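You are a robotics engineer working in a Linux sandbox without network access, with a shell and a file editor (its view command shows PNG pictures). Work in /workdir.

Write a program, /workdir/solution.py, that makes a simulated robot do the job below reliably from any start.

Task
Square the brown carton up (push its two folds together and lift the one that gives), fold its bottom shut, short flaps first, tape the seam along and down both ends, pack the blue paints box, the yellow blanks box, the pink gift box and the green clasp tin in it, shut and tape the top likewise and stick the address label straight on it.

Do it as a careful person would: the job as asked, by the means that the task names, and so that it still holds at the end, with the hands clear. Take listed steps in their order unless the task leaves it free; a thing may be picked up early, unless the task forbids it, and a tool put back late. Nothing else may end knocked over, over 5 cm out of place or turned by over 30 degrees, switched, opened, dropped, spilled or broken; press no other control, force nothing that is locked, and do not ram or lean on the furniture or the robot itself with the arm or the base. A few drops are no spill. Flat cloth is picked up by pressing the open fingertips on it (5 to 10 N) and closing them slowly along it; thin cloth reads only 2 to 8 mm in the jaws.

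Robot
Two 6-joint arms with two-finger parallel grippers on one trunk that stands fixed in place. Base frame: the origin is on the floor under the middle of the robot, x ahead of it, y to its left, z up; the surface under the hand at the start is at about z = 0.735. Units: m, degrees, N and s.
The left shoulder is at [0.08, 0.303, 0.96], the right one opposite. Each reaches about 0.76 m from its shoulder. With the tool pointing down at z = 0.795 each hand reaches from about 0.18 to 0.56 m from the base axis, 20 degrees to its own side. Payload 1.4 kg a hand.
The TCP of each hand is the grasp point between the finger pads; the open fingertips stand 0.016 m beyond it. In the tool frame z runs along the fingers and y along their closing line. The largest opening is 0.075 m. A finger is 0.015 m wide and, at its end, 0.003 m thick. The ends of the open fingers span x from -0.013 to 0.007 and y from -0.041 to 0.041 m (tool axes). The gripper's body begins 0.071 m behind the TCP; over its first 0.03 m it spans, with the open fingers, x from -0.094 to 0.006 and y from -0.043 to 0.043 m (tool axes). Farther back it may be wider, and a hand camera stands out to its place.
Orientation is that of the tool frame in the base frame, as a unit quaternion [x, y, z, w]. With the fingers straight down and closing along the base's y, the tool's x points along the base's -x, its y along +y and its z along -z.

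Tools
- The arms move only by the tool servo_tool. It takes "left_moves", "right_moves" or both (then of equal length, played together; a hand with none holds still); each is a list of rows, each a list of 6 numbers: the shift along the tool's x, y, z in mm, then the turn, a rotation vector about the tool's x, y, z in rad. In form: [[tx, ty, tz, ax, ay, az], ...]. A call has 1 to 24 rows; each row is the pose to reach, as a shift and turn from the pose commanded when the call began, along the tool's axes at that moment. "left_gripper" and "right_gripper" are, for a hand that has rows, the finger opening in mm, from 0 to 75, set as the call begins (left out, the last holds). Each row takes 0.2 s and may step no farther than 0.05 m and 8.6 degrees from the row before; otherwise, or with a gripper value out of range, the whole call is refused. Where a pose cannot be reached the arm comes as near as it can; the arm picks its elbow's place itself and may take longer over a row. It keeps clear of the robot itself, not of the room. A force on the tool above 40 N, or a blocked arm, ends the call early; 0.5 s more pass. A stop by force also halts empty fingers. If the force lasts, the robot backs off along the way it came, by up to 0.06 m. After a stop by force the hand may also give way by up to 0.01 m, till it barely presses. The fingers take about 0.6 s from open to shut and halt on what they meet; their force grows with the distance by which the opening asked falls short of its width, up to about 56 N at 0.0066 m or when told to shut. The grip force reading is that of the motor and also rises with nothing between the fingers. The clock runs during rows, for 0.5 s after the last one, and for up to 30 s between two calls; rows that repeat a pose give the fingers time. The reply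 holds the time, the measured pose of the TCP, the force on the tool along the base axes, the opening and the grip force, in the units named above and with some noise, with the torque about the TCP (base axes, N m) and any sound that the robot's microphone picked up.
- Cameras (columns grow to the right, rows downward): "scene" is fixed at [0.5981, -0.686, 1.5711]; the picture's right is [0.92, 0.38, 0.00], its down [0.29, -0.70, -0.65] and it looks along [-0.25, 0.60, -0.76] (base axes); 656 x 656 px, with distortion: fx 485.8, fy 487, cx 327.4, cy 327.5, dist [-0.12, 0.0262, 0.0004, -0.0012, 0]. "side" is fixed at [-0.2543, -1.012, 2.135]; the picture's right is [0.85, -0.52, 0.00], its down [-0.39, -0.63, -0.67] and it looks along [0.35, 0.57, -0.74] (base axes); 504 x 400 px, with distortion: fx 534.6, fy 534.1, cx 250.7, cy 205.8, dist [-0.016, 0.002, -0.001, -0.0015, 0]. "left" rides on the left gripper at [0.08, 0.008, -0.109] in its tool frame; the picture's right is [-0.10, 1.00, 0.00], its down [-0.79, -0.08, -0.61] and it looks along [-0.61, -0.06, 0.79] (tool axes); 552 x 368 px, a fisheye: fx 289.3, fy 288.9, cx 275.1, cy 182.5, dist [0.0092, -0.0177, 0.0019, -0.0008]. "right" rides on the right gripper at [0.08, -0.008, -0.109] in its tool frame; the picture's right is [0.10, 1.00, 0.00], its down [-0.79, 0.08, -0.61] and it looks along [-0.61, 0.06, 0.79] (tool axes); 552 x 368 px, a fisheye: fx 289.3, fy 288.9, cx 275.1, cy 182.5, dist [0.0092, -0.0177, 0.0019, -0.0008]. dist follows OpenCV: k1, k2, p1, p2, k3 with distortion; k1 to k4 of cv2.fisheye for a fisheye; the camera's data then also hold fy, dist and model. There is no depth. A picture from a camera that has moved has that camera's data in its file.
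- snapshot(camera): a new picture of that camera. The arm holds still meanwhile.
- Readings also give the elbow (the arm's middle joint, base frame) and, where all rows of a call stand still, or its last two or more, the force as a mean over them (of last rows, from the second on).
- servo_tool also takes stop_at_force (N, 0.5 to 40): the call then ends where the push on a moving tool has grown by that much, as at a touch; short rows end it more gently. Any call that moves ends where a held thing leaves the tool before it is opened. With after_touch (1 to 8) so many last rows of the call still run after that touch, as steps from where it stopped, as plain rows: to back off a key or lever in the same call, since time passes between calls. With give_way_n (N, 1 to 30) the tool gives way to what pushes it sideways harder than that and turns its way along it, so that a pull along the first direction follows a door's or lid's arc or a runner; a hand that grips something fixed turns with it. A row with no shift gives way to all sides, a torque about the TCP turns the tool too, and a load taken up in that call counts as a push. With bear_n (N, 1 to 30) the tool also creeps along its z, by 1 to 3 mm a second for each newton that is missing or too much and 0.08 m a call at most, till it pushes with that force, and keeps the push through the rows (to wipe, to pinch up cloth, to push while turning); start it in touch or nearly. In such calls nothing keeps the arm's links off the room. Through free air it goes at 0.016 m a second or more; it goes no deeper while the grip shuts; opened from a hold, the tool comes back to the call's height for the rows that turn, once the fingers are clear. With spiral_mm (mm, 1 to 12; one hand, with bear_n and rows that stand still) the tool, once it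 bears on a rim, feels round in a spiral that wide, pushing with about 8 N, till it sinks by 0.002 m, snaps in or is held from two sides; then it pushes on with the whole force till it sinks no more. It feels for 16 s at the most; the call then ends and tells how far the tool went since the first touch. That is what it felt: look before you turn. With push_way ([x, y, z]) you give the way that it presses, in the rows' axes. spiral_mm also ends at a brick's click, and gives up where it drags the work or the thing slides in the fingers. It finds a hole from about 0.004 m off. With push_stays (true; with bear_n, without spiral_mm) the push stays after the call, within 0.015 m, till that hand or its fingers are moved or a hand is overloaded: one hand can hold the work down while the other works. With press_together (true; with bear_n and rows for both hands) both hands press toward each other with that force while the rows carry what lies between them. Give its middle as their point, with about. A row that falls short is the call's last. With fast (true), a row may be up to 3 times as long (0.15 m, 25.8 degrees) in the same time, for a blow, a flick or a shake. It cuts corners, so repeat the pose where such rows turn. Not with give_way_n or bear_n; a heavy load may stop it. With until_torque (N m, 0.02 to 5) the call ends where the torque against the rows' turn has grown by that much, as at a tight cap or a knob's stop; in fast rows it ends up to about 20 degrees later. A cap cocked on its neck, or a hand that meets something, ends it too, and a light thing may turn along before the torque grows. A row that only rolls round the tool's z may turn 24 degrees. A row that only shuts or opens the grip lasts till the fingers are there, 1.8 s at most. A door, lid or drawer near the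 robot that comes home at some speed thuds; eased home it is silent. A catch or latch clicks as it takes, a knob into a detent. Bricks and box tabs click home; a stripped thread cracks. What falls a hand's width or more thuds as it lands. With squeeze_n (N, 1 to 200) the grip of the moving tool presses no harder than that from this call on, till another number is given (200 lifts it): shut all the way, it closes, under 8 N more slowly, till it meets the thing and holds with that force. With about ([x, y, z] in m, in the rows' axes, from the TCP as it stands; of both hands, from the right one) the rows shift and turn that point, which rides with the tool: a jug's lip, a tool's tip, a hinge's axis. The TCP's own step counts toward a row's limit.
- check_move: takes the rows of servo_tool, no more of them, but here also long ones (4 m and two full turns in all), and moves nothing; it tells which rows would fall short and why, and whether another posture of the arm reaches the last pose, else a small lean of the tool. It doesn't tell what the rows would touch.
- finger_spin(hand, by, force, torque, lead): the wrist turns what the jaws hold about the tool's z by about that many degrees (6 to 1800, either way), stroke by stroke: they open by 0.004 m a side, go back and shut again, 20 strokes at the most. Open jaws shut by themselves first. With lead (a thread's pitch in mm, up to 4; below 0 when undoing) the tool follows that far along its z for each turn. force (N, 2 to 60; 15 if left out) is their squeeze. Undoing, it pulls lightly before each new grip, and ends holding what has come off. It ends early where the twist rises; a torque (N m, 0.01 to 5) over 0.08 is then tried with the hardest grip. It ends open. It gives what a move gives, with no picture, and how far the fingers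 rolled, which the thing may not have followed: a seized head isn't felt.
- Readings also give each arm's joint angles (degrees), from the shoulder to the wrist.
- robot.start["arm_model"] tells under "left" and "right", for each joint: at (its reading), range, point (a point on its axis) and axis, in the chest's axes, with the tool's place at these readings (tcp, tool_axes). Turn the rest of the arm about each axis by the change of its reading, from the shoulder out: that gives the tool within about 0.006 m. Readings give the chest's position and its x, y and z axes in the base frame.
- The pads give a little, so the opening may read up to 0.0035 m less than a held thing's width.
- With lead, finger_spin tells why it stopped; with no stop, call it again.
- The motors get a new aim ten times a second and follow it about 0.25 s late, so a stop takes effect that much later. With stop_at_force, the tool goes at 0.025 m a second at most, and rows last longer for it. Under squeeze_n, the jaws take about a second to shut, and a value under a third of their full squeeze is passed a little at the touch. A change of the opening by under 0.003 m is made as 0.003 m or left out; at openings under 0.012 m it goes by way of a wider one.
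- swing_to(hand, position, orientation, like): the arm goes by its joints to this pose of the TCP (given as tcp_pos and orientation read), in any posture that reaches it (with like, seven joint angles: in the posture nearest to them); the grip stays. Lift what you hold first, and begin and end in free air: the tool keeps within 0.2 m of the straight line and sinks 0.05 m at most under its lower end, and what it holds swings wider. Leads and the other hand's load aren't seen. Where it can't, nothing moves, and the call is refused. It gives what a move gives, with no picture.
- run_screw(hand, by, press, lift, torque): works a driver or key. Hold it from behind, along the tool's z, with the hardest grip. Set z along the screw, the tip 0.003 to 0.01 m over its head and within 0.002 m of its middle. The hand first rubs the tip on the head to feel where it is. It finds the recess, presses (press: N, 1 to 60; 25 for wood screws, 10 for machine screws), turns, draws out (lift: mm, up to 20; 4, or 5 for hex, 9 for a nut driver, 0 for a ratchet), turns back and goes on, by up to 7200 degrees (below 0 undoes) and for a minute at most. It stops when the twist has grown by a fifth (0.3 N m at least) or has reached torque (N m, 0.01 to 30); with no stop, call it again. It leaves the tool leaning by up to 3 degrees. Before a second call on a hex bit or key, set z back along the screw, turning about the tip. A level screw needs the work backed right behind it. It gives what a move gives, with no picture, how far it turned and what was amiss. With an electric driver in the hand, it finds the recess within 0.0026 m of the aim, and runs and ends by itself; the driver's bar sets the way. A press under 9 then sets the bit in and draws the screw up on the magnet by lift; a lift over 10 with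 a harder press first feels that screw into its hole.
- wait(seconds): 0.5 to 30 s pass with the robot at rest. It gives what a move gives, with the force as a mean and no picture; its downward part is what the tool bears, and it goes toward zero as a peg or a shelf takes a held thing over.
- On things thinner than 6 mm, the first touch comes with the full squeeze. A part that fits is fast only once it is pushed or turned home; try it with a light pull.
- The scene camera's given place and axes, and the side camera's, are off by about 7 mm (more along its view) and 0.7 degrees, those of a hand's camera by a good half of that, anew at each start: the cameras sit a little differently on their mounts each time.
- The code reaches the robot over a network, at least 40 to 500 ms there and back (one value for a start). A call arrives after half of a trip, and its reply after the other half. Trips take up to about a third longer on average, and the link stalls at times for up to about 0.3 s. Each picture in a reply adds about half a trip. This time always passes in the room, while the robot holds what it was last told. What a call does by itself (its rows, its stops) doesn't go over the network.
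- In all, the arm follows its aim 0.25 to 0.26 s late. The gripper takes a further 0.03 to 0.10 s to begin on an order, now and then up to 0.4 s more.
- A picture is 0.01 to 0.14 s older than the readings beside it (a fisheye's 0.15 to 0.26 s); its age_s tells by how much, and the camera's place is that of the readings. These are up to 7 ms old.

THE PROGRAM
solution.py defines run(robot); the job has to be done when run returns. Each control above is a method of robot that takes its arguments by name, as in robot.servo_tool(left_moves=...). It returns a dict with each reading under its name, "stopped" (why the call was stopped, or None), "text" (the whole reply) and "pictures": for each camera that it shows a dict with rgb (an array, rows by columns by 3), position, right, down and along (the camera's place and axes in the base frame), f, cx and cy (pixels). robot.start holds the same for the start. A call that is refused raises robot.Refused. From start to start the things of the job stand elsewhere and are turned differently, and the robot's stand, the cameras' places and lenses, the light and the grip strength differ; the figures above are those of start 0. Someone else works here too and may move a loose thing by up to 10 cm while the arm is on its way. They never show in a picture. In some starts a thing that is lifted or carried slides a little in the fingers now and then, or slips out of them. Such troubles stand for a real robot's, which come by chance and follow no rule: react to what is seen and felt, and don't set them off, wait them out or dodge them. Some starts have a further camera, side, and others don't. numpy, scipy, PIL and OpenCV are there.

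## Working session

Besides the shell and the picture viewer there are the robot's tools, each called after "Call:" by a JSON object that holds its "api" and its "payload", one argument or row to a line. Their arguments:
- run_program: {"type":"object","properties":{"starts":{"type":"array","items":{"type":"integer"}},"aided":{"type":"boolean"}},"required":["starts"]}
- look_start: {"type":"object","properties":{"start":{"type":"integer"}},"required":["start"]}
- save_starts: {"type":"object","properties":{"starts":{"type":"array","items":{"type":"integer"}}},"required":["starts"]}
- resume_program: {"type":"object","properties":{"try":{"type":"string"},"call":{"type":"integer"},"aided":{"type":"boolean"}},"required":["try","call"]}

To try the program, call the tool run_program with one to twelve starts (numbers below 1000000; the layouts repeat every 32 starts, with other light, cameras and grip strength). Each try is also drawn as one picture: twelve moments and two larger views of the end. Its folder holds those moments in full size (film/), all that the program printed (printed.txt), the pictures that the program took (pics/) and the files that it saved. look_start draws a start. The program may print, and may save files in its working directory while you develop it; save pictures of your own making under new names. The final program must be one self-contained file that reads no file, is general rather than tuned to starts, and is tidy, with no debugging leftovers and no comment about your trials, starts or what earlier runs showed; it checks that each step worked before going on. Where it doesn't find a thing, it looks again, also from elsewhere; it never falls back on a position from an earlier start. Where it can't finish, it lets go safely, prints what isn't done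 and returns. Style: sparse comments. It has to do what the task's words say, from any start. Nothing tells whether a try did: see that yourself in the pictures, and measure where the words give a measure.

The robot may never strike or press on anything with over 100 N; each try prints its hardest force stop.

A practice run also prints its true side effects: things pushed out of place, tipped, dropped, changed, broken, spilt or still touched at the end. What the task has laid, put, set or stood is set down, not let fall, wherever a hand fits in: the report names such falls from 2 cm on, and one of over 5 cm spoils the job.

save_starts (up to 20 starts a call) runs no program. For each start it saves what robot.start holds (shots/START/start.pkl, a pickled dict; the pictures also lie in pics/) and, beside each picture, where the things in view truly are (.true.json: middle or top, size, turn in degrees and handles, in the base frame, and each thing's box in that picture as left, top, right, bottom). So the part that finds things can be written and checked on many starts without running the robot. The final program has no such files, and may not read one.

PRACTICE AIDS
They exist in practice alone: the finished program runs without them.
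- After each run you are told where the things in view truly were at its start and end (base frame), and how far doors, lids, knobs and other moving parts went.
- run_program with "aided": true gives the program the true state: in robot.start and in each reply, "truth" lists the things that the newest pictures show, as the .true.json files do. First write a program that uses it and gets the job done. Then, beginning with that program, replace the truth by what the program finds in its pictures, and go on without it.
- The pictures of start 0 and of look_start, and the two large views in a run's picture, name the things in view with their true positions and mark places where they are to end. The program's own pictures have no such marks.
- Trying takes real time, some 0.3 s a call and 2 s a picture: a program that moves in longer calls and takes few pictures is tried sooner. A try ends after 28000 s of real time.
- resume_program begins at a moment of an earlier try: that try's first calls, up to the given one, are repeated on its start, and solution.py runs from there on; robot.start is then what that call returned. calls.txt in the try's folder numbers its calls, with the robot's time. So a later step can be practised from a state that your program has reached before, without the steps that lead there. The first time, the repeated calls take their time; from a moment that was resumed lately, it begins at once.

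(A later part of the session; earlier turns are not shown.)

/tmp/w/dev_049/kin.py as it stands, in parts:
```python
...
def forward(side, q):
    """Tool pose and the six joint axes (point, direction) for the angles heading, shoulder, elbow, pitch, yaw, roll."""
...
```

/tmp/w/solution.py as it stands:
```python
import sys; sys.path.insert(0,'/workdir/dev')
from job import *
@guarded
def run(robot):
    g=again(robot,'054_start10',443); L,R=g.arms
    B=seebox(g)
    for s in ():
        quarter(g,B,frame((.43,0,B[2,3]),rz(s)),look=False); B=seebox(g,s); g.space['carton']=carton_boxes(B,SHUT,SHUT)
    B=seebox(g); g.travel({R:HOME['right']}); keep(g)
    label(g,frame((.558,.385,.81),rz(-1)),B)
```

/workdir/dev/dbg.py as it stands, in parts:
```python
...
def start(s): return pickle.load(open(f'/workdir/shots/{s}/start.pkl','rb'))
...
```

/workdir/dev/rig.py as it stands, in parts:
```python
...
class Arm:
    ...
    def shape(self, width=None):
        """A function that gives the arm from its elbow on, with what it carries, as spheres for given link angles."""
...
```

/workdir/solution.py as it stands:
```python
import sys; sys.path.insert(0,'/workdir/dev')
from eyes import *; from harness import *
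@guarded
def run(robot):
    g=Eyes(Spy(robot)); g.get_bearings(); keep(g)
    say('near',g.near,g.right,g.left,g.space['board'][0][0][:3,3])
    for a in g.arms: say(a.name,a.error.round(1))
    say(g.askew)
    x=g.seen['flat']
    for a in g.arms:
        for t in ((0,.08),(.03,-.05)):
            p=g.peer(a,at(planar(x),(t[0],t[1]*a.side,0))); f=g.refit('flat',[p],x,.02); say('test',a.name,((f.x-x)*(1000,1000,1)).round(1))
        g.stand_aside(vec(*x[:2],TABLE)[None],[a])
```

```bash
cd /workdir; for s in 12 4 8 22 29 11; do echo "## $s"; grep -v sighting runs/058_start$s/log.txt | grep -v "^left\|^right\|^{" | cut -c1-170; grep sighting runs/058_start$s/log.txt | awk '{printf "%s ", $(NF-1)}'; echo; done
```

```text
## 12
2 saw flat [  0.418   0.06  -71.859] 0.99/191 err [-3.9 -0.4 -0.5]
  adjusted [  0.422   0.062 -71.497] misses [0.4 0.6 1.8 1.1 0.7 0.8 1.7 0.5 1.2 0.6 1.2 1.8 2.  1.  3.8 0.7 0.7 0.8 1.1 1. ] prior 25.0
69 saw label [ 0.508  0.387 -0.327] 0.91/154 err [ 0.4  2.5 -0.3]
69 saw gun [ 0.434 -0.239  1.959] 0.93/298 err [ 1.5  2.6 -0. ]
69 saw blue [  0.294   0.521 -64.277] 0.95/38 err [-0.   2.4 -0.3]
69 saw yellow [ 0.398  0.449 29.86 ] 0.94/34 err [ 0.3  1.7 -0.1]
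69 saw pink [0.239 0.331 8.194] 0.97/62 err [0.2 1.7 0.2]
69 saw green [ 0.344 -0.37   0.   ] 0.97/69 err [1.4 2.8 0. ]
== checkpoint 69 
near 0.19000000000000009 -0.5449999999999998 0.6500000000000012 [0.815 0.04  0.854]
test left [0.3 1.4 0.1]
test left [0.6 1.3 0.5]
test right [ 0.8 -1.7 -0.6]
test right [-0.5  2.3  0.1]
real time 187
0.99 0.99 0.89 0.96 0.95 0.96 0.97 0.94 0.96 0.96 0.98 0.98 0.98 0.94 0.88 0.98 0.98 0.97 0.97 0.98 
## 4
2 saw flat [  0.527   0.073 -15.175] 1.00/193 err [ 8.6 -5.1 -0.7]
  adjusted [  0.513   0.077 -14.15 ] misses [0.6 1.4 0.8 1.3 3.6 1.2 1.8 1.9 2.8 4.2 1.  1.1 0.7 3.7 0.9 0.7 1.7 1.1] prior 31.0
67 saw label [0.779 0.401 8.849] 0.76/133 err [-5.8  0.7  0.8]
67 saw gun [ 0.682 -0.163 18.206] 0.71/157 err [-4.3  0.8  0.2]
  not blue (array([  0.539,   0.532, -43.804]), np.float64(0.68), 46)
  not blue (array([  0.537,   0.534, -43.615]), np.float64(0.82), 23)
  not blue (array([  0.585,   0.508, -14.   ]), 0.0, 0)
82 saw blue [  0.535   0.508 -45.86 ] 0.80/28 err [-11.5 -25.6  -1.9]
  not yellow (array([ 0.639,  0.383, 69.964]), np.float64(0.58), 38)
86 saw yellow [ 0.637  0.387 77.44 ] 1.00/78 err [-4.5  2.6  0.4]
86 saw pink [ 0.765  0.196 32.266] 0.72/42 err [-5.5  0.6  0.3]
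86 saw green [ 0.451 -0.358  0.   ] 0.77/48 err [-2.9 -0.4  0. ]
== checkpoint 86 
near 0.38500000000000023 -0.4949999999999998 0.6950000000000014 [1.008 0.08  0.854]
test left [1.5 1.8 0.1]
test left [3.7 0.1 0.4]
test right [-1.6  0.1 -0.1]
test right [-1.   0.1  0.1]
real time 206
1.0 0.67 0.9 0.91 0.87 0.44 0.9 0.94 0.99 0.86 0.94 0.91 0.97 0.97 0.96 0.8 0.97 0.97 0.96 0.96 
## 8
3 saw flat [ 0.47  -0.11  -0.261] 0.81/193 err [-2.5 -8.9 -0.3]
  adjusted [ 0.474 -0.108 -0.19 ] misses [0.5 0.2 1.9 3.8 3.  2.  1.7 0.9 2.6 1.2 2.6 2.4 1.1 0.6 0.8 0.9 1.  1.  1.9 0.8] prior 26.0
68 saw label [ 0.61   0.227 -0.603] 0.94/185 err [ 1.6 -7.2 -0.6]
68 saw gun [ 0.533 -0.398  1.622] 0.94/301 err [ 0.8 -6.3 -0.4]
68 saw blue [  0.363   0.388 -51.037] 1.00/76 err [ 1.9 -9.1 -0. ]
68 saw yellow [  0.348   0.139 -53.662] 0.95/75 err [ 1.2 -7.4  0.3]
68 saw pink [ 0.493  0.161 14.111] 0.94/67 err [ 1.4 -8.3 -0.9]
68 saw green [ 0.457 -0.547  0.   ] 1.00/87 err [ 0.3 -6.7  0. ]
== checkpoint 68 
near 0.29000000000000015 -0.705 0.485000000000001 [ 0.929 -0.134  0.854]
test left [-3.2  0.7  0.3]
test left [ 1.2 -0.1  0. ]
test right [ 2.  -4.1 -0.4]
test right [ 1.3  0.1 -0. ]
real time 198
0.97 1.0 0.96 0.83 0.82 0.93 0.92 0.96 0.85 0.98 0.97 0.9 0.96 0.9 0.98 0.98 0.98 0.97 0.89 0.98 
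## 22
2 saw flat [ 0.46  -0.01   0.338] 0.99/194 err None
  adjusted [ 0.46  -0.003  0.068] misses [1.3 0.3 1.7 1.5 0.9 1.9 1.3 2.3 1.8 1.6 1.9 4.  0.9 1.4 1.4 1.2 1.1 1. ] prior 33.0
71 saw label [ 0.594  0.332 -0.23 ] 0.94/165 err [-14.1  -1.6  -0.2]
71 saw gun [ 0.521 -0.292  2.333] 0.82/218 err [-11.3  -1.    0.3]
71 saw blue [  0.394   0.483 -74.808] 0.96/54 err [-15.   -3.5   0.2]
71 saw yellow [ 0.348  0.225 17.015] 0.97/66 err [-13.7  -2.2   0. ]
71 saw pink [ 0.467  0.275 71.028] 0.84/52 err [-14.2  -2.2   0. ]
71 saw green [ 0.315 -0.425  0.   ] 1.00/68 err [-11.3  -2.1  -0. ]
== checkpoint 71 
near 0.27500000000000013 -0.5999999999999999 0.5900000000000012 [ 0.914 -0.036  0.854]
test left [ 1.1 -0.4 -0.2]
test left [ 0.1 -0.5 -0.2]
test right [ 2.7 -2.4 -0.2]
test right [ 0.5 -1.5  0.2]
real time 184
0.99 0.99 0.97 0.92 0.49 0.96 0.87 0.97 0.87 0.96 0.96 0.96 0.81 0.93 0.98 0.97 0.32 0.99 0.99 0.95 
## 29
2 saw flat [ 0.381  0.06  10.08 ] 0.80/160 err [  5.6 -14.    0.9]
  [54] servo_tool None ['right hand out of reach, approached as far as the arm can: row 8 (row 8: the arm would meet the other arm; short by 0.004 m and 2.0 degrees)']
  [57] servo_tool None ['right hand out of reach, approached as far as the arm can: row 1 (row 1: the arm would meet the other arm; short by 0.005 m and 5.0 degrees)']
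  [63] servo_tool None ['right hand out of reach, approached as far as the arm can: row 15 (row 15: the arm would meet the other arm; short by 0.003 m and 3.0 degrees)']
  adjusted [0.375 0.071 8.94 ] misses [2.7 0.4 2.3 0.8 5.2 0.5 3.  0.9 1.6 1.6 0.9 1.4 1.  0.9 1.8 1.1 1.1 0.9 1.6 2.2] prior 40.0
71 saw label [0.587 0.413 4.128] 0.57/137 err [-9.9 -7.8  0.1]
71 saw gun [ 0.58  -0.164  0.879] 0.78/205 err [-2.6 -5.  -1.1]
  not blue (array([0.474, 0.345, 1.608]), np.float64(0.67), 60)
75 saw blue [0.485 0.346 0.451] 0.96/102 err [ 5.  -5.5 -1.5]
  not yellow (array([ 0.364,  0.34 , 71.051]), np.float64(0.64), 54)
79 saw yellow [ 0.372  0.343 70.536] 1.00/80 err [ 5.  -3.3 -0.5]
79 saw pink [  0.395   0.459 -82.956] 0.75/54 err [-3.  -7.3  0. ]
79 saw green [ 0.44 -0.29  0.  ] 0.94/77 err [-3.8 -3.7 -0. ]
== checkpoint 79 
near 0.24000000000000013 -0.5049999999999998 0.6850000000000012 [0.86  0.023 0.854]
test left [1.  1.8 0. ]
test left [ 1.8  1.3 -0.1]
test right [ 2.1 -4.   0.4]
  [90] servo_tool None ['right hand out of reach, approached as far as the arm can: row 2 (row 2: the arm would meet the other arm; short by 0.004 m and 1.0 degrees)']
test right [ 0.4 -0.6  0.1]
real time 204
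0.88 0.96 0.96 0.92 0.79 0.97 0.9 1.0 0.97 0.99 0.96 0.83 0.91 0.97 0.96 0.95 0.94 0.97 0.88 0.92 
## 11
3 saw flat [ 0.311 -0.052  3.012] 0.65/130 err [10.2 10.2 -0.4]
  [53] servo_tool None ['right hand out of reach, approached as far as the arm can: row 12 (row 12: the arm would meet the other arm; short by 0.005 m and 3.0 degrees)']
  [56] servo_tool None ['right hand out of reach, approached as far as the arm can: row 3 (row 3: the arm would meet the other arm; short by 0.009 m and 7.0 degrees)']
  adjusted [ 0.29  -0.065  3.714] misses [0.7 0.7 1.1 0.5 0.8 0.9 0.8 0.5 1.1 1.2 1.1 1.3 1.2 1.9 1.3 1.1 0.9 1.4 1.1] prior 32.0
72 saw label [ 0.579  0.166 13.368] 0.94/166 err [-11.7  -2.7   1.4]
72 saw gun [  0.415  -0.4   -11.44 ] 0.95/279 err [-9.3 -1.3  0.6]
72 saw blue [  0.338   0.192 -10.183] 0.97/68 err [-11.4  -5.3   0.8]
72 saw yellow [  0.232   0.215 -77.627] 0.83/55 err [-11.5  -3.6  -0.6]
72 saw pink [ 0.281  0.334 45.421] 0.91/51 err [-10.8  -5.3   3.4]
72 saw green [ 0.427 -0.547  0.   ] 0.99/66 err [-8.3 -1.8  0. ]
== checkpoint 72 
near 0.18000000000000008 -0.7 0.4900000000000011 [ 0.765 -0.147  0.854]
test left [0.7 1.  0.2]
test left [-0.3 -0.1  0.2]
test right [ 1.2 -2.2 -0.2]
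  [84] servo_tool None ['right hand out of reach, approached as far as the arm can: row 4 (row 4: the arm would meet the other arm; short by 0.008 m and 1.0 degrees)']
test right [-1.   0.4 -0. ]
real time 171
1.0 1.0 0.93 0.94 0.88 0.96 0.45 0.96 0.97 0.96 0.93 0.97 0.93 0.95 0.99 0.97 0.97 0.97 0.98 0.91 
```

```bash
cd /workdir; awk '$1>=47 && $1<=70' runs/058_start29/trace.txt | sed -E 's/ push.*//' | cut -c1-150; echo; awk '$1>=48 && $1<=62' runs/058_start11/trace.txt | sed -E 's/ push.*//' | cut -c1-150; grep -rh "out of reach" runs/0[0-5]*/log.txt | cut -c1-230 | sort | uniq | head -20
```

```text
47 47 get_bearings/settle r 1 ok q [ 52.   8. 127.  14.  -5. 104.] dq [ 0.3  0.2  0.   0.4 -0.2  0. ]
49 50 get_bearings/travel r 31 ok q [ 28.  29.  89.  54.  26. -89.] dq [-0.  -0.1  0.4 -0.1 -0.1  0.9]
51 51 get_bearings/settle r 1 ok q [ 28.  29.  89.  54.  26. -89.] dq [-0.  -0.   0.4 -0.1 -0.1  0.3]
53 54 get_bearings/travel r 26 STOP q [ 58.  48.  56.  75. -14. 104.] dq [ -5.9  -3.4   6.7  -3.7   8.3 -40.1]
55 55 get_bearings/settle r 1 ok q [52. 44. 62. 71. -6. 64.] dq [ 0.   0.   0.   0.1 -0.3  1. ]
57 57 get_bearings/travel r 17 STOP q [ 55.  50.  55.  74.  -8. -64.] dq [ -2.9  -5.9   6.9  -3.2   1.7 128.5]
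58 58 get_bearings/settle r 1 ok q [52. 44. 62. 71. -6. 65.] dq [0. 0. 0. 0. 0. 0.]
60 60 get_bearings/travel r 9 ok q [29. 46. 60. 76. 27. -4.] dq [ 0.1  0.1  0.7 -1.3 -1.3  2.3]
61 61 get_bearings/settle r 1 ok q [29. 46. 60. 76. 27. -4.] dq [ 0.1  0.1  0.6 -0.9 -0.9  1.2]
63 63 get_bearings/travel r 13 STOP q [ 70.  16. 116.  29. -30. -61.] dq [-15.9  12.4 -23.3  17.4  21.1  22.2]
64 64 get_bearings/settle r 1 ok q [ 54.  29.  93.  46.  -9. -39.] dq [ 0.1 -0.1  0.1 -0.2 -0.2 -0.2]
66 66 get_bearings/travel r 8 ok q [ 27.  18. 108.  38.  29.   6.] dq [-0.  -1.3 -0.3  0.1 -0.8 -2. ]
67 67 get_bearings/settle r 1 ok q [ 27.  18. 108.  38.  29.   6.] dq [-0.  -1.3 -0.3  0.1 -0.3 -1.4]
69 69 get_bearings/stand_aside/travel r 18 ok q [-60.  -8. 103.  72.   0.  -0.] dq [-0.7  0.3 -0.3 -1.   2.5 -1.1]

48 49 get_bearings/travel r 30 ok q [  15.    9.  117.   53.   27. -104.] dq [ 0.1 -0.2  0.4 -0.4  0.1  0.7]
50 50 get_bearings/settle r 1 ok q [  15.    9.  117.   53.   27. -104.] dq [ 0.  -0.   0.1  0.   0.3 -0.4]
52 53 get_bearings/travel r 24 STOP q [ 54.  36.  77.  76. -11.  79.] dq [-0.6 -0.6  1.2 -0.8  0.4 -3.7]
54 54 get_bearings/settle r 1 ok q [ 54.  36.  78.  76. -10.  75.] dq [ 0.   0.1 -0.3  0.5 -0.2  1. ]
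56 56 get_bearings/travel r 16 STOP q [ 59. -13. 140.  32. -14. -31.] dq [ -5.1  46.7 -59.6  42.    2.1 100.9]
57 57 get_bearings/settle r 1 ok q [ 54.  34.  80.  74. -12.  70.] dq [ 0.   0.   0.1 -0.2 -0.1 -0.4]
59 59 get_bearings/travel r 9 ok q [ 13.   6. 126.  44.  33.  30.] dq [-0.   0.1 -1.1  1.3 -0.5 -0.9]
60 60 get_bearings/settle r 1 ok q [ 13.   6. 126.  44.  33.  30.] dq [-0.  -0.  -1.1  0.4  0.7 -1.8]
62 62 get_bearings/travel r 9 ok q [ 41.  15. 112.  47.   2.  94.] dq [ 0.2 -1.4  0.5 -0.8  0.2 -2.4]
  [246] servo_tool None ["left hand out of reach, approached as far as the arm can: row 8 (row 8: the arm would meet the robot's body; short by 0.014 m and 3.0 degrees)"]
  [26] servo_tool None ['left hand out of reach, approached as far as the arm can: row 13 (row 13: the arm would meet the other arm; short by 0.026 m and 5.0 degrees)']
  [38] servo_tool None ['left hand out of reach, approached as far as the arm can: row 8 (row 8: the arm would meet the other arm; short by 0.002 m and 3.0 degrees)']
  [453] servo_tool None ["right hand out of reach, approached as far as the arm can: row 1 (row 1: the arm would meet the robot's body; short by 0.005 m and 1.0 degrees)"]
  [53] servo_tool None ['right hand out of reach, approached as far as the arm can: row 12 (row 12: the arm would meet the other arm; short by 0.005 m and 3.0 degrees)']
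  [54] servo_tool None ['right hand out of reach, approached as far as the arm can: row 8 (row 8: the arm would meet the other arm; short by 0.004 m and 2.0 degrees)']
  [56] servo_tool None ['right hand out of reach, approached as far as the arm can: row 3 (row 3: the arm would meet the other arm; short by 0.009 m and 7.0 degrees)']
  [57] servo_tool None ['right hand out of reach, approached as far as the arm can: row 1 (row 1: the arm would meet the other arm; short by 0.005 m and 5.0 degrees)']
  [63] servo_tool None ['right hand out of reach, approached as far as the arm can: row 15 (row 15: the arm would meet the other arm; short by 0.003 m and 3.0 degrees)']
  [84] servo_tool None ['right hand out of reach, approached as far as the arm can: row 4 (row 4: the arm would meet the other arm; short by 0.008 m and 1.0 degrees)']
  [90] servo_tool None ['right hand out of reach, approached as far as the arm can: row 2 (row 2: the arm would meet the other arm; short by 0.004 m and 1.0 degrees)']
```

```bash
cd /workdir; grep -h "stand_aside.* l " runs/058_start29/trace.txt runs/058_start11/trace.txt | cut -c1-100; cat > /tmp/t.py <<'E'
import sys; sys.path.insert(0,'/workdir/dev')
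from vt import *
st=start(10); L,R=Arm('left',1,st),Arm('right',-1,st)
l=L.shape(.075)(vec(-30,-8,103,72,0,0))
for q in ((52,44,62,71,-6,64),(54,29,93,46,-9,-39),(54,36,78,76,-10,75),(54,34,80,74,-12,70)):
    r=R.shape(.075)(vec(*q)); d=cdist(l[:,:3],r[:,:3])-l[:,3:]-r[:,3]; i,j=np.unravel_index(d.argmin(),d.shape); print(d.min().round(3),i,j,len(l),l[i],r[j])
print(forward(1,vec(0,-8,103,72,0,0))[0])
E
python3 /tmp/t.py; grep -n "heard\|stopped\|stop" runs/05[3-7]_start10/log.txt | cut -c1-200 | head -20
```

```text
1 1 get_bearings/stand_aside/travel l 24 ok q [  0.  -8. 103.  72.   0.   0.] dq [ 0.2  0.2 -0.   0.
38 38 get_bearings/stand_aside/travel l 10 ok q [-30.  -8. 103.  72.   0.   0.] dq [-0.2 -0.2  0.2  
86 86 stand_aside/travel l 12 ok q [-30.  -8. 103.  72.   0.  -0.] dq [ 0.  -0.1 -0.3  0.1  0.2 -0. 
1 2 get_bearings/stand_aside/travel l 28 ok q [-30.  -8. 103.  72.   0.  -0.] dq [ 0.4  0.2 -0.1  0.
36 36 get_bearings/stand_aside/travel l 8 ok q [-30.  -8. 103.  72.   0.  -0.] dq [ 0.3 -0.1 -0.3  0
79 79 stand_aside/travel l 14 ok q [-30.  -8. 103.  72.   0.  -0.] dq [-0.2 -0.1  0.  -0.   0.4 -0.3
0.015 26 37 49 [0.302 0.122 1.119 0.019] [0.339 0.063 1.1   0.038]
0.038 21 37 49 [0.291 0.11  1.085 0.012] [0.289 0.023 1.072 0.038]
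0.021 21 37 49 [0.291 0.11  1.085 0.012] [0.3   0.04  1.088 0.038]
0.025 21 37 49 [0.291 0.11  1.085 0.012] [0.295 0.036 1.093 0.038]
[[-0.974  0.     0.225  0.304]
 [ 0.     1.     0.     0.3  ]
 [-0.225  0.    -0.974  1.016]
 [ 0.     0.     0.     1.   ]]
runs/054_start10/log.txt:7:  [419] servo_tool None ['heard: rip']
runs/054_start10/log.txt:10:  [421] servo_tool None ['heard: rip']
runs/054_start10/log.txt:12:  [422] servo_tool None ['heard: rip, rip']
runs/054_start10/log.txt:14:  [426] servo_tool None ['heard: rip, rip']
runs/054_start10/log.txt:16:  [428] servo_tool None ['heard: rip']
runs/054_start10/log.txt:18:  [429] servo_tool None ['heard: snap']
runs/056_start10/log.txt:13:  [427] servo_tool None ['heard: rip']
runs/056_start10/log.txt:15:  [429] servo_tool None ['heard: rip, rip']
runs/057_start10/log.txt:6:  [422] servo_tool None ['heard: rip']
runs/057_start10/log.txt:8:  [425] servo_tool None ['heard: snap, rip']
runs/057_start10/log.txt:10:  [430] servo_tool None ['heard: snap, rip']
runs/057_start10/log.txt:12:  [432] servo_tool None ['heard: snap, rip']
runs/057_start10/log.txt:14:  [435] servo_tool None ['heard: snap']
runs/057_start10/log.txt:15:  [437] servo_tool None ['heard: rip']
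runs/057_start10/log.txt:17:  [439] servo_tool None ['heard: snap, rip']
runs/057_start10/log.txt:19:  [442] servo_tool None ['heard: snap']
runs/057_start10/log.txt:20:  [444] servo_tool None ['heard: rip']
runs/057_start10/log.txt:22:  [446] servo_tool None ['heard: snap, rip']
runs/057_start10/log.txt:24:  [449] servo_tool None ['heard: snap']
runs/057_start10/log.txt:25:  [451] servo_tool None ['heard: rip']
```

```bash
cd /workdir; cut -c1-190 runs/019_start10/log.txt | sed -E 's/ dq \[[^]]*\]//' | tail -22; cut -c1-170 runs/020_start10/log.txt | sed -E 's/ dq \[[^]]*\]//'; cut -c1-200 runs/025_start10/log.txt | head -5; grep -n "pink" runs/053_start10/log.txt runs/052_start10/log.txt | cut -c1-220; grep -A1 "pink gift box {" runs/053_start10/log.txt | tail -1; cat runs/053_start10/solution.py
```

```text
10 red tape gun {'centre': [0.543, -0.404, 0.764], 'size': [0.307, 0.125, 0.058], 'yaw': -85.0, 'tilt': 0, 'foot_top_z': [0.735, 0.793], 'handles': [[0.517, -0.313, 0.764]], 'n': 10}
14 drag l miss [2. 1. 0.] F [-3.8  3.7  5.9] P [-0.1 -1.3 -3.1] w 0.0
14 drag r miss [2. 4. 0.] F [5.1 2.  3. ] P [-0.  -1.4 -5.6] w 0.0
16  C[0.424, 0.057, 0.737] y-90 t0 bbfk=0 btfk=0 bwk=178 fbf=0.1 ftf=0.1 in[0.379, 0.057, 0.813] y-90 lbf=0 ltf=0 lw=2 rw=2
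== checkpoint 16 
18 down l miss [0. 1. 0.] F [0.3 0.4 1.2] P [-0.3 -1.  -1.2] w 0.0
18 down r miss [ 6. -0.  6.] F [-2.2  0.5  4.7] P [-0.4  0.9 -2.6] w 0.0077
20 touch l miss [-1.  0. -2.] F [3.  8.  1.7] P [-0.1 -5.9 -3. ] w 0.0
20 touch r miss [ 6. -2.  1.] F [ 3.6 -9.7  1.2] P [-0.6  6.6 -4.3] w 0.007
21  C[0.424, 0.055, 0.737] y-90 t0 bbfk=0 btfk=0 bwk=178 fbf=0.1 ftf=0.1 in[0.379, 0.055, 0.814] y-90 lbf=0 ltf=0 lw=2 rbf=-0 rtf=-0 rw=2
== checkpoint 21 
22 14 l miss [-1. -2. -1.] F [ 3.  16.4  3.5] P [ -0.1 -14.2  -2.5] w 0.0
22 14 r miss [6. 1. 4.] F [  1.  -15.9  -0.6] P [-1.1 13.8 -0.7] w 0.0068
23  C[0.424, 0.055, 0.737] y-89 t0 btfk=0 bwk=177.1 fbf=0.1 in[0.38, 0.055, 0.813] y-89 lbf=0 ltf=0 lw=2.9 rbf=-0 rtf=-0 rw=2.9
24 18 l miss [-2. -3. -1.] F [ 4.6 19.1  3.1] P [ -0.2 -17.8  -2.1] w 0.0
24 18 r miss [1. 3. 6.] F [  3.8 -20.5  -0.8] P [ 0.  17.9 -1.5] w 0.0068
25  C[0.421, 0.055, 0.737] y-91 t0 btfk=0 bwk=171.2 fbf=0.1 in[0.376, 0.055, 0.813] y-91 lbf=0 ltf=0 lw=8.8 rbf=-0 rtf=-0 rw=8.8
26 22 l miss [-1. -5. -1.] F [ 2.6 22.6  0.3] P [ -0.3 -21.4  -1.8] w 0.0
26 22 r miss [-0.  7. 10.] F [  2.5 -21.1  -0.2] P [ 0.2 21.1 -1.7] w 0.0068
27  C[0.42, 0.054, 0.737] y-91 t0 btfk=0 bwk=166.3 fbf=0.1 in[0.376, 0.055, 0.813] y-91 lbf=0 ltf=0 lw=13.7 rbf=-0 rtf=-0 rw=13.7
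== checkpoint 27 
real time 38
28 25 r miss [-1.  5.  8.] F [  3.4 -13.4   2.8] P [ 1.  12.9 -4.8] w 0.0076
29 45 r miss [-4. 13. 13.] F [ 1.9 -8.6  6. ] P [ 1.3  8.7 -5.5] w 0.0079
30  C[0.417, 0.053, 0.737] y-91 t0 btfk=0 bwk=127.2 fbf=0.1 ftf=0 in[0.373, 0.054, 0.814] y-91 lbf=0 ltf=0 lw=52.8 rbf=-0 rtf=-0 rw=52.8
31 65 r miss [-2. 23. 13.] F [ 3.4 -3.4  4.6] P [ 0.2  1.6 -3.5] w 0.0081
32 85 r miss [-3. 17.  2.] F [-0.9 -2.2 -0.4] P [-0.2  1.2 -2. ] w 0.0079
33 100 r miss [-9. 10. -2.] F [-4.3 -4.8  1.7] P [ 1.1  2.4 -2.2] w 0.0079
34  C[0.41, 0.033, 0.742] y-94 t2 bbfk=0 btfk=-0.1 bwk=65.7 fbf=0.1 ftf=0 in[0.364, 0.033, 0.818] y-94 lbf=0 ltf=5.4 lw=114.3 rbf=-0 rtf=-0 rw=114.3
== checkpoint 34 
36 112 r miss [-12.   2. -15.] F [-3.2 -2.8  1.5] P [ 0.6  0.6 -2.2] w 0.0081
37  C[0.403, 0.019, 0.737] y-95 t0 bbfk=0 btfk=-0.9 bwk=51.4 in[0.358, 0.023, 0.813] y-95 lbf=-0 ltf=1.1 lw=128.6 rbf=-0 rtf=-0 rw=128.6
38 125 r miss [ -8.  -0. -10.] F [-3.4 -4.2  2.3] P [ 0.9  1.6 -3.4] w 0.0079
39  C[0.404, 0.033, 0.737] y-95 t0 bbfk=0 btfk=-0.9 bwk=45 ftf=0.1 in[0.36, 0.037, 0.813] y-95 lbf=-0 ltf=1.1 lw=135 rbf=-0 rtf=-0 rw=135
40 140 r miss [ 0.  3. 14.] F [-4.1 -5.9 10.6] P [  2.    4.4 -10.9] w 0.0079
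41  C[0.413, 0.065, 0.737] y-94 t0 bbfk=0 btfk=-0.9 bwk=45 ftf=0.1 in[0.368, 0.068, 0.813] y-94 lbf=-0 ltf=1.1 lw=135 rbf=-0 rtf=-0 rw=135
== checkpoint 41 
45  C[0.411, 0.043, 0.737] y-93 t0 bbfk=0 btfk=-0.9 bwk=91.2 in[0.367, 0.046, 0.813] y-93 lbf=-0 ltf=1.1 lw=88.8 rbf=-0 rtf=-0 rw=88.9
== checkpoint 45 
real time 38
60  C[0.52, 0.015, 0.861] y115 t90 bbfk=-3.8 btfk=-0.9 bwk=96.5 fbf=0.6 in[0.45, -0.017, 0.906] y115 lbf=-0 ltf=1.1 lw=83.5 rbf=-0 rw=83.5
== checkpoint 60 
[ 0.447 -0.01   0.861] 115.0
64  C[0.52, 0.015, 0.861] y115 t90 bbfk=-3.8 bwk=96.5 fbf=0.6 in[0.45, -0.017, 0.906] y115 lbf=-0 ltf=1.1 lw=83.5 rbf=-0 rtf=-0 rw=83.5
65 45 l miss [-3.  9.  1.] dq [ 0.5 -0.7  0.   2.1  1.2 -0.5] F [-5.4  5.7  1.1] P [ 0.8 -2.9 -2. ] w 0.0
runs/053_start10/log.txt:2:pink gift box width 0.0488
runs/053_start10/log.txt:10:323 pink gift box {'centre': [0.473, 0.01, 0.774], 'size': [0.07, 0.05, 0.028], 'yaw': -71.0, 'tilt': 47, 'foot_top_z': [0.739, 0.809], 'n': 323}
runs/052_start10/log.txt:40:pink gift box width 0.049
runs/052_start10/log.txt:49:324 pink gift box {'centre': [0.433, 0.377, 0.749], 'size': [0.07, 0.05, 0.028], 'yaw': 5.0, 'tilt': 0, 'foot_top_z': [0.735, 0.763], 'n': 324}
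   in box [-14. -42.  39.]
import sys; sys.path.insert(0,'/workdir/dev')
from job import *
@guarded
def run(robot):
    g=again(robot,'052_start10',304); L,R=g.arms
    for name,a in (('pink gift box',((0,.003,.0),-.037,-4,-15,.015)),('green clasp tin',((.025,.028,.022),.028,10,6))):
        B=upright(g); g.space['carton']=carton_boxes(B,low=SHUT); pack(g,name,B,*a); keep(g)
        if 'pink' in name: g.travel({L:frame((.33,.33,.95),down(0))})
    B=upright(g); shut_short(g,B,130); keep(g); shut_long(g,seebox); keep(g)
```

```bash
cd /workdir; ls; wc -l dev/*.py tools/*; cat dev/geo.py dev/kin.py
```

```text
dev
old
pics
runs
shots
solution.py
start0
tools
v
   28 dev/dbg.py
   85 dev/ex.py
  253 dev/eyes.py
  136 dev/geo.py
   67 dev/harness.py
  188 dev/job.py
   50 dev/kin.py
   65 dev/plan.py
  320 dev/rig.py
   36 dev/rig0.py
  218 dev/see.py
   70 dev/see0.py
   40 dev/things.py
   46 dev/vt.py
   16 tools/dry.py
    5 tools/last.sh
    2 tools/log.sh
   22 tools/maps.py
   21 tools/mont.py
   13 tools/rect.py
    7 tools/tru.py
 1688 total
import math
import numpy as np
import cv2
from scipy.spatial.transform import Rotation as Rot


def vec(*a):
    return np.array(a, float)


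def unit(v):
    return np.asarray(v, float) / np.linalg.norm(v)


def frame(p=(0, 0, 0), R=None):
    T = np.eye(4)
    T[:3, 3] = p
    if R is not None:
        T[:3, :3] = R
    return T


def turn(axis, deg):
    return cv2.Rodrigues(unit(axis) * np.radians(deg))[0]


def rx(deg):
    c, s = math.cos(math.radians(deg)), math.sin(math.radians(deg))
    return np.array([(1, 0, 0), (0, c, -s), (0, s, c)])


def ry(deg):
    c, s = math.cos(math.radians(deg)), math.sin(math.radians(deg))
    return np.array([(c, 0, s), (0, 1, 0), (-s, 0, c)])


def rz(deg):
    c, s = math.cos(math.radians(deg)), math.sin(math.radians(deg))
    return np.array([(c, -s, 0), (s, c, 0), (0, 0, 1)])


def inv(T):
    return frame(-T[:3, :3].T @ T[:3, 3], T[:3, :3].T)


def at(T, p):
    return np.asarray(p, float) @ T[:3, :3].T + T[:3, 3]


def rotvec(R):
    return Rot.from_matrix(R).as_rotvec()


def twist(x):
    return frame(x[:3], cv2.Rodrigues(np.array(x[3:6], float))[0])


def shifted(T, d):
    return frame(T[:3, 3] + d, T[:3, :3])


def blend(A, B, s):
    w = rotvec(A[:3, :3].T @ B[:3, :3])
    return frame(A[:3, 3] * (1 - s) + B[:3, 3] * s, A[:3, :3] @ Rot.from_rotvec(w * s).as_matrix())


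def apart(A, B):
    return np.linalg.norm(A[:3, 3] - B[:3, 3]), np.degrees(np.linalg.norm(rotvec(A[:3, :3].T @ B[:3, :3])))


def wrap(deg, period=360):
    return (deg + period / 2) % period - period / 2


def heading(v):
    return np.degrees(np.arctan2(v[1], v[0]))


DOWN = np.diag([-1.0, 1.0, -1.0])


def down(yaw=0, pitch=0, roll=0):
    """Fingers down, leaned forward by pitch towards the heading yaw, then rolled."""
    return rz(yaw) @ ry(-pitch) @ DOWN @ rz(roll)


class View:
    """One picture with its lens and pose."""

    def __init__(self, pic):
        self.rgb = np.ascontiguousarray(pic['rgb'])
        axes = np.column_stack([pic['right'], pic['down'], pic['along']])
        self.T = frame(pic['position'], Rot.from_matrix(axes).as_matrix())
        self.f = vec(pic['f'], pic.get('fy', pic['f']))
        self.c = vec(pic['cx'], pic['cy'])
        self.k = np.array(pic.get('dist', np.zeros(5)), float)
        self.fisheye = pic.get('model') == 'fisheye'
        self.h, self.w = self.rgb.shape[:2]

    def lens(self, P):
        k = self.k
        if self.fisheye:
            r = np.hypot(P[..., 0], P[..., 1]) + 1e-12
            t = np.arctan2(r, P[..., 2])
            u = np.minimum(t, 1.4) ** 2
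            s = t * (1 + u * (k[0] + u * (k[1] + u * (k[2] + u * k[3])))) / r
            return P[..., :2] * s[..., None] * self.f + self.c
        z = np.maximum(P[..., 2], 1e-3)
        x, y = P[..., 0] / z, P[..., 1] / z
        u = np.minimum(x * x + y * y, 1.5)
        s = 1 + u * (k[0] + u * (k[1] + u * k[4]))
        xd = x * s + 2 * k[2] * x * y + k[3] * (u + 2 * x * x)
        yd = y * s + k[2] * (u + 2 * y * y) + 2 * k[3] * x * y
        return np.stack([xd, yd], -1) * self.f + self.c

    def pixel(self, P, T=None):
        return self.lens(at(inv(self.T if T is None else T), P))

    def local_ray(self, uv):
        uv = np.asarray(uv, float)
        m = (uv - self.c) / self.f
        for _ in range(12):
            if self.fisheye:
                t = np.linalg.norm(m, axis=-1, keepdims=True) + 1e-12
                d = np.concatenate([m * np.sin(t) / t, np.cos(t)], -1)
            else:
                d = np.concatenate([m, np.ones_like(m[..., :1])], -1)
            m = m + (uv - self.lens(d)) / self.f
        return d / np.linalg.norm(d, axis=-1, keepdims=True)

    def ray(self, uv):
        return self.local_ray(uv) @ self.T[:3, :3].T

    def ground(self, uv, z):
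        d = self.ray(uv)
        return self.T[:3, 3] + d * ((z - self.T[2, 3]) / np.minimum(d[..., 2], -1e-3))[..., None]
from geo import *

UPPER, FORE, CRANK, NECK = 0.264, 0.2522, 13.76, 0.074
WRIST = vec(-0.044, 0, -0.1664)
LOW, HIGH = vec(-140, -86, 4, -86, -86, -116), vec(140, 116, 173, 86, 86, 116)


def forward(side, q):
    """Tool pose and the six joint axes (point, direction) for the angles heading, shoulder, elbow, pitch, yaw, roll."""
    base = vec(0.06, 0.3 * side, 0.96)
    H = rz(q[0])
    n = H[:, 1]
    shoulder = base + 0.02 * H[:, 0]
    elbow = shoulder + UPPER * (H @ ry(q[1]))[:, 2]
    knuckle = elbow + FORE * (H @ ry(q[1] + q[2] - CRANK))[:, 2]
    N = H @ ry(q[1] + q[2] + q[3])
    wrist = knuckle + NECK * N[:, 2]
    R = N @ rx(-q[4]) @ rz(q[5])
    points = np.array([base, shoulder, elbow, knuckle, wrist, wrist])
    axes = np.array([(0, 0, 1), n, n, n, -N[:, 0], R[:, 2]])
    return frame(wrist - R @ WRIST, R), points, axes


def inverse(side, T):
    """Joint angles for a tool pose and how many degrees they stay off their ends (negative: out of reach)."""
    w = at(T, WRIST) - vec(0.06, 0.3 * side, 0.96)
    h = heading(w)
    H = rz(h)
    R, w = H.T @ T[:3, :3], H.T @ w
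    pitch = np.degrees(np.arctan2(R[0, 2], R[2, 2])) % 360
    pitch -= 360 * (pitch > 300)
    yaw = np.degrees(np.arcsin(np.clip(R[1, 2], -1, 1)))
    roll = np.degrees(np.arctan2(R[1, 0], R[1, 1]))
    a, b = w[0] - 0.02 - NECK * np.sin(np.radians(pitch)), w[2] - NECK * np.cos(np.radians(pitch))
    c = (a * a + b * b - UPPER ** 2 - FORE ** 2) / (2 * UPPER * FORE)
    bend = np.arccos(np.clip(c, -1, 1))
    shoulder = np.degrees(np.arctan2(a, b) - np.arctan2(FORE * np.sin(bend), UPPER + FORE * np.cos(bend)))
    elbow = np.degrees(bend) + CRANK
    q = vec(h, shoulder, elbow, pitch - shoulder - elbow, yaw, roll)
    room = min((q - LOW).min(), (HIGH - q).min(), (0.96 - c) * 150)
    return q, room


def joints_of(side, read):
    return vec(-side * read[0], read[1], read[3], read[4], side * (read[5] - 90), -side * read[6])


def jacobian(side, q, point=None):
    T, P, A = forward(side, q)
    return np.hstack([np.cross(A, (T[:3, 3] if point is None else point) - P), A]).T
```

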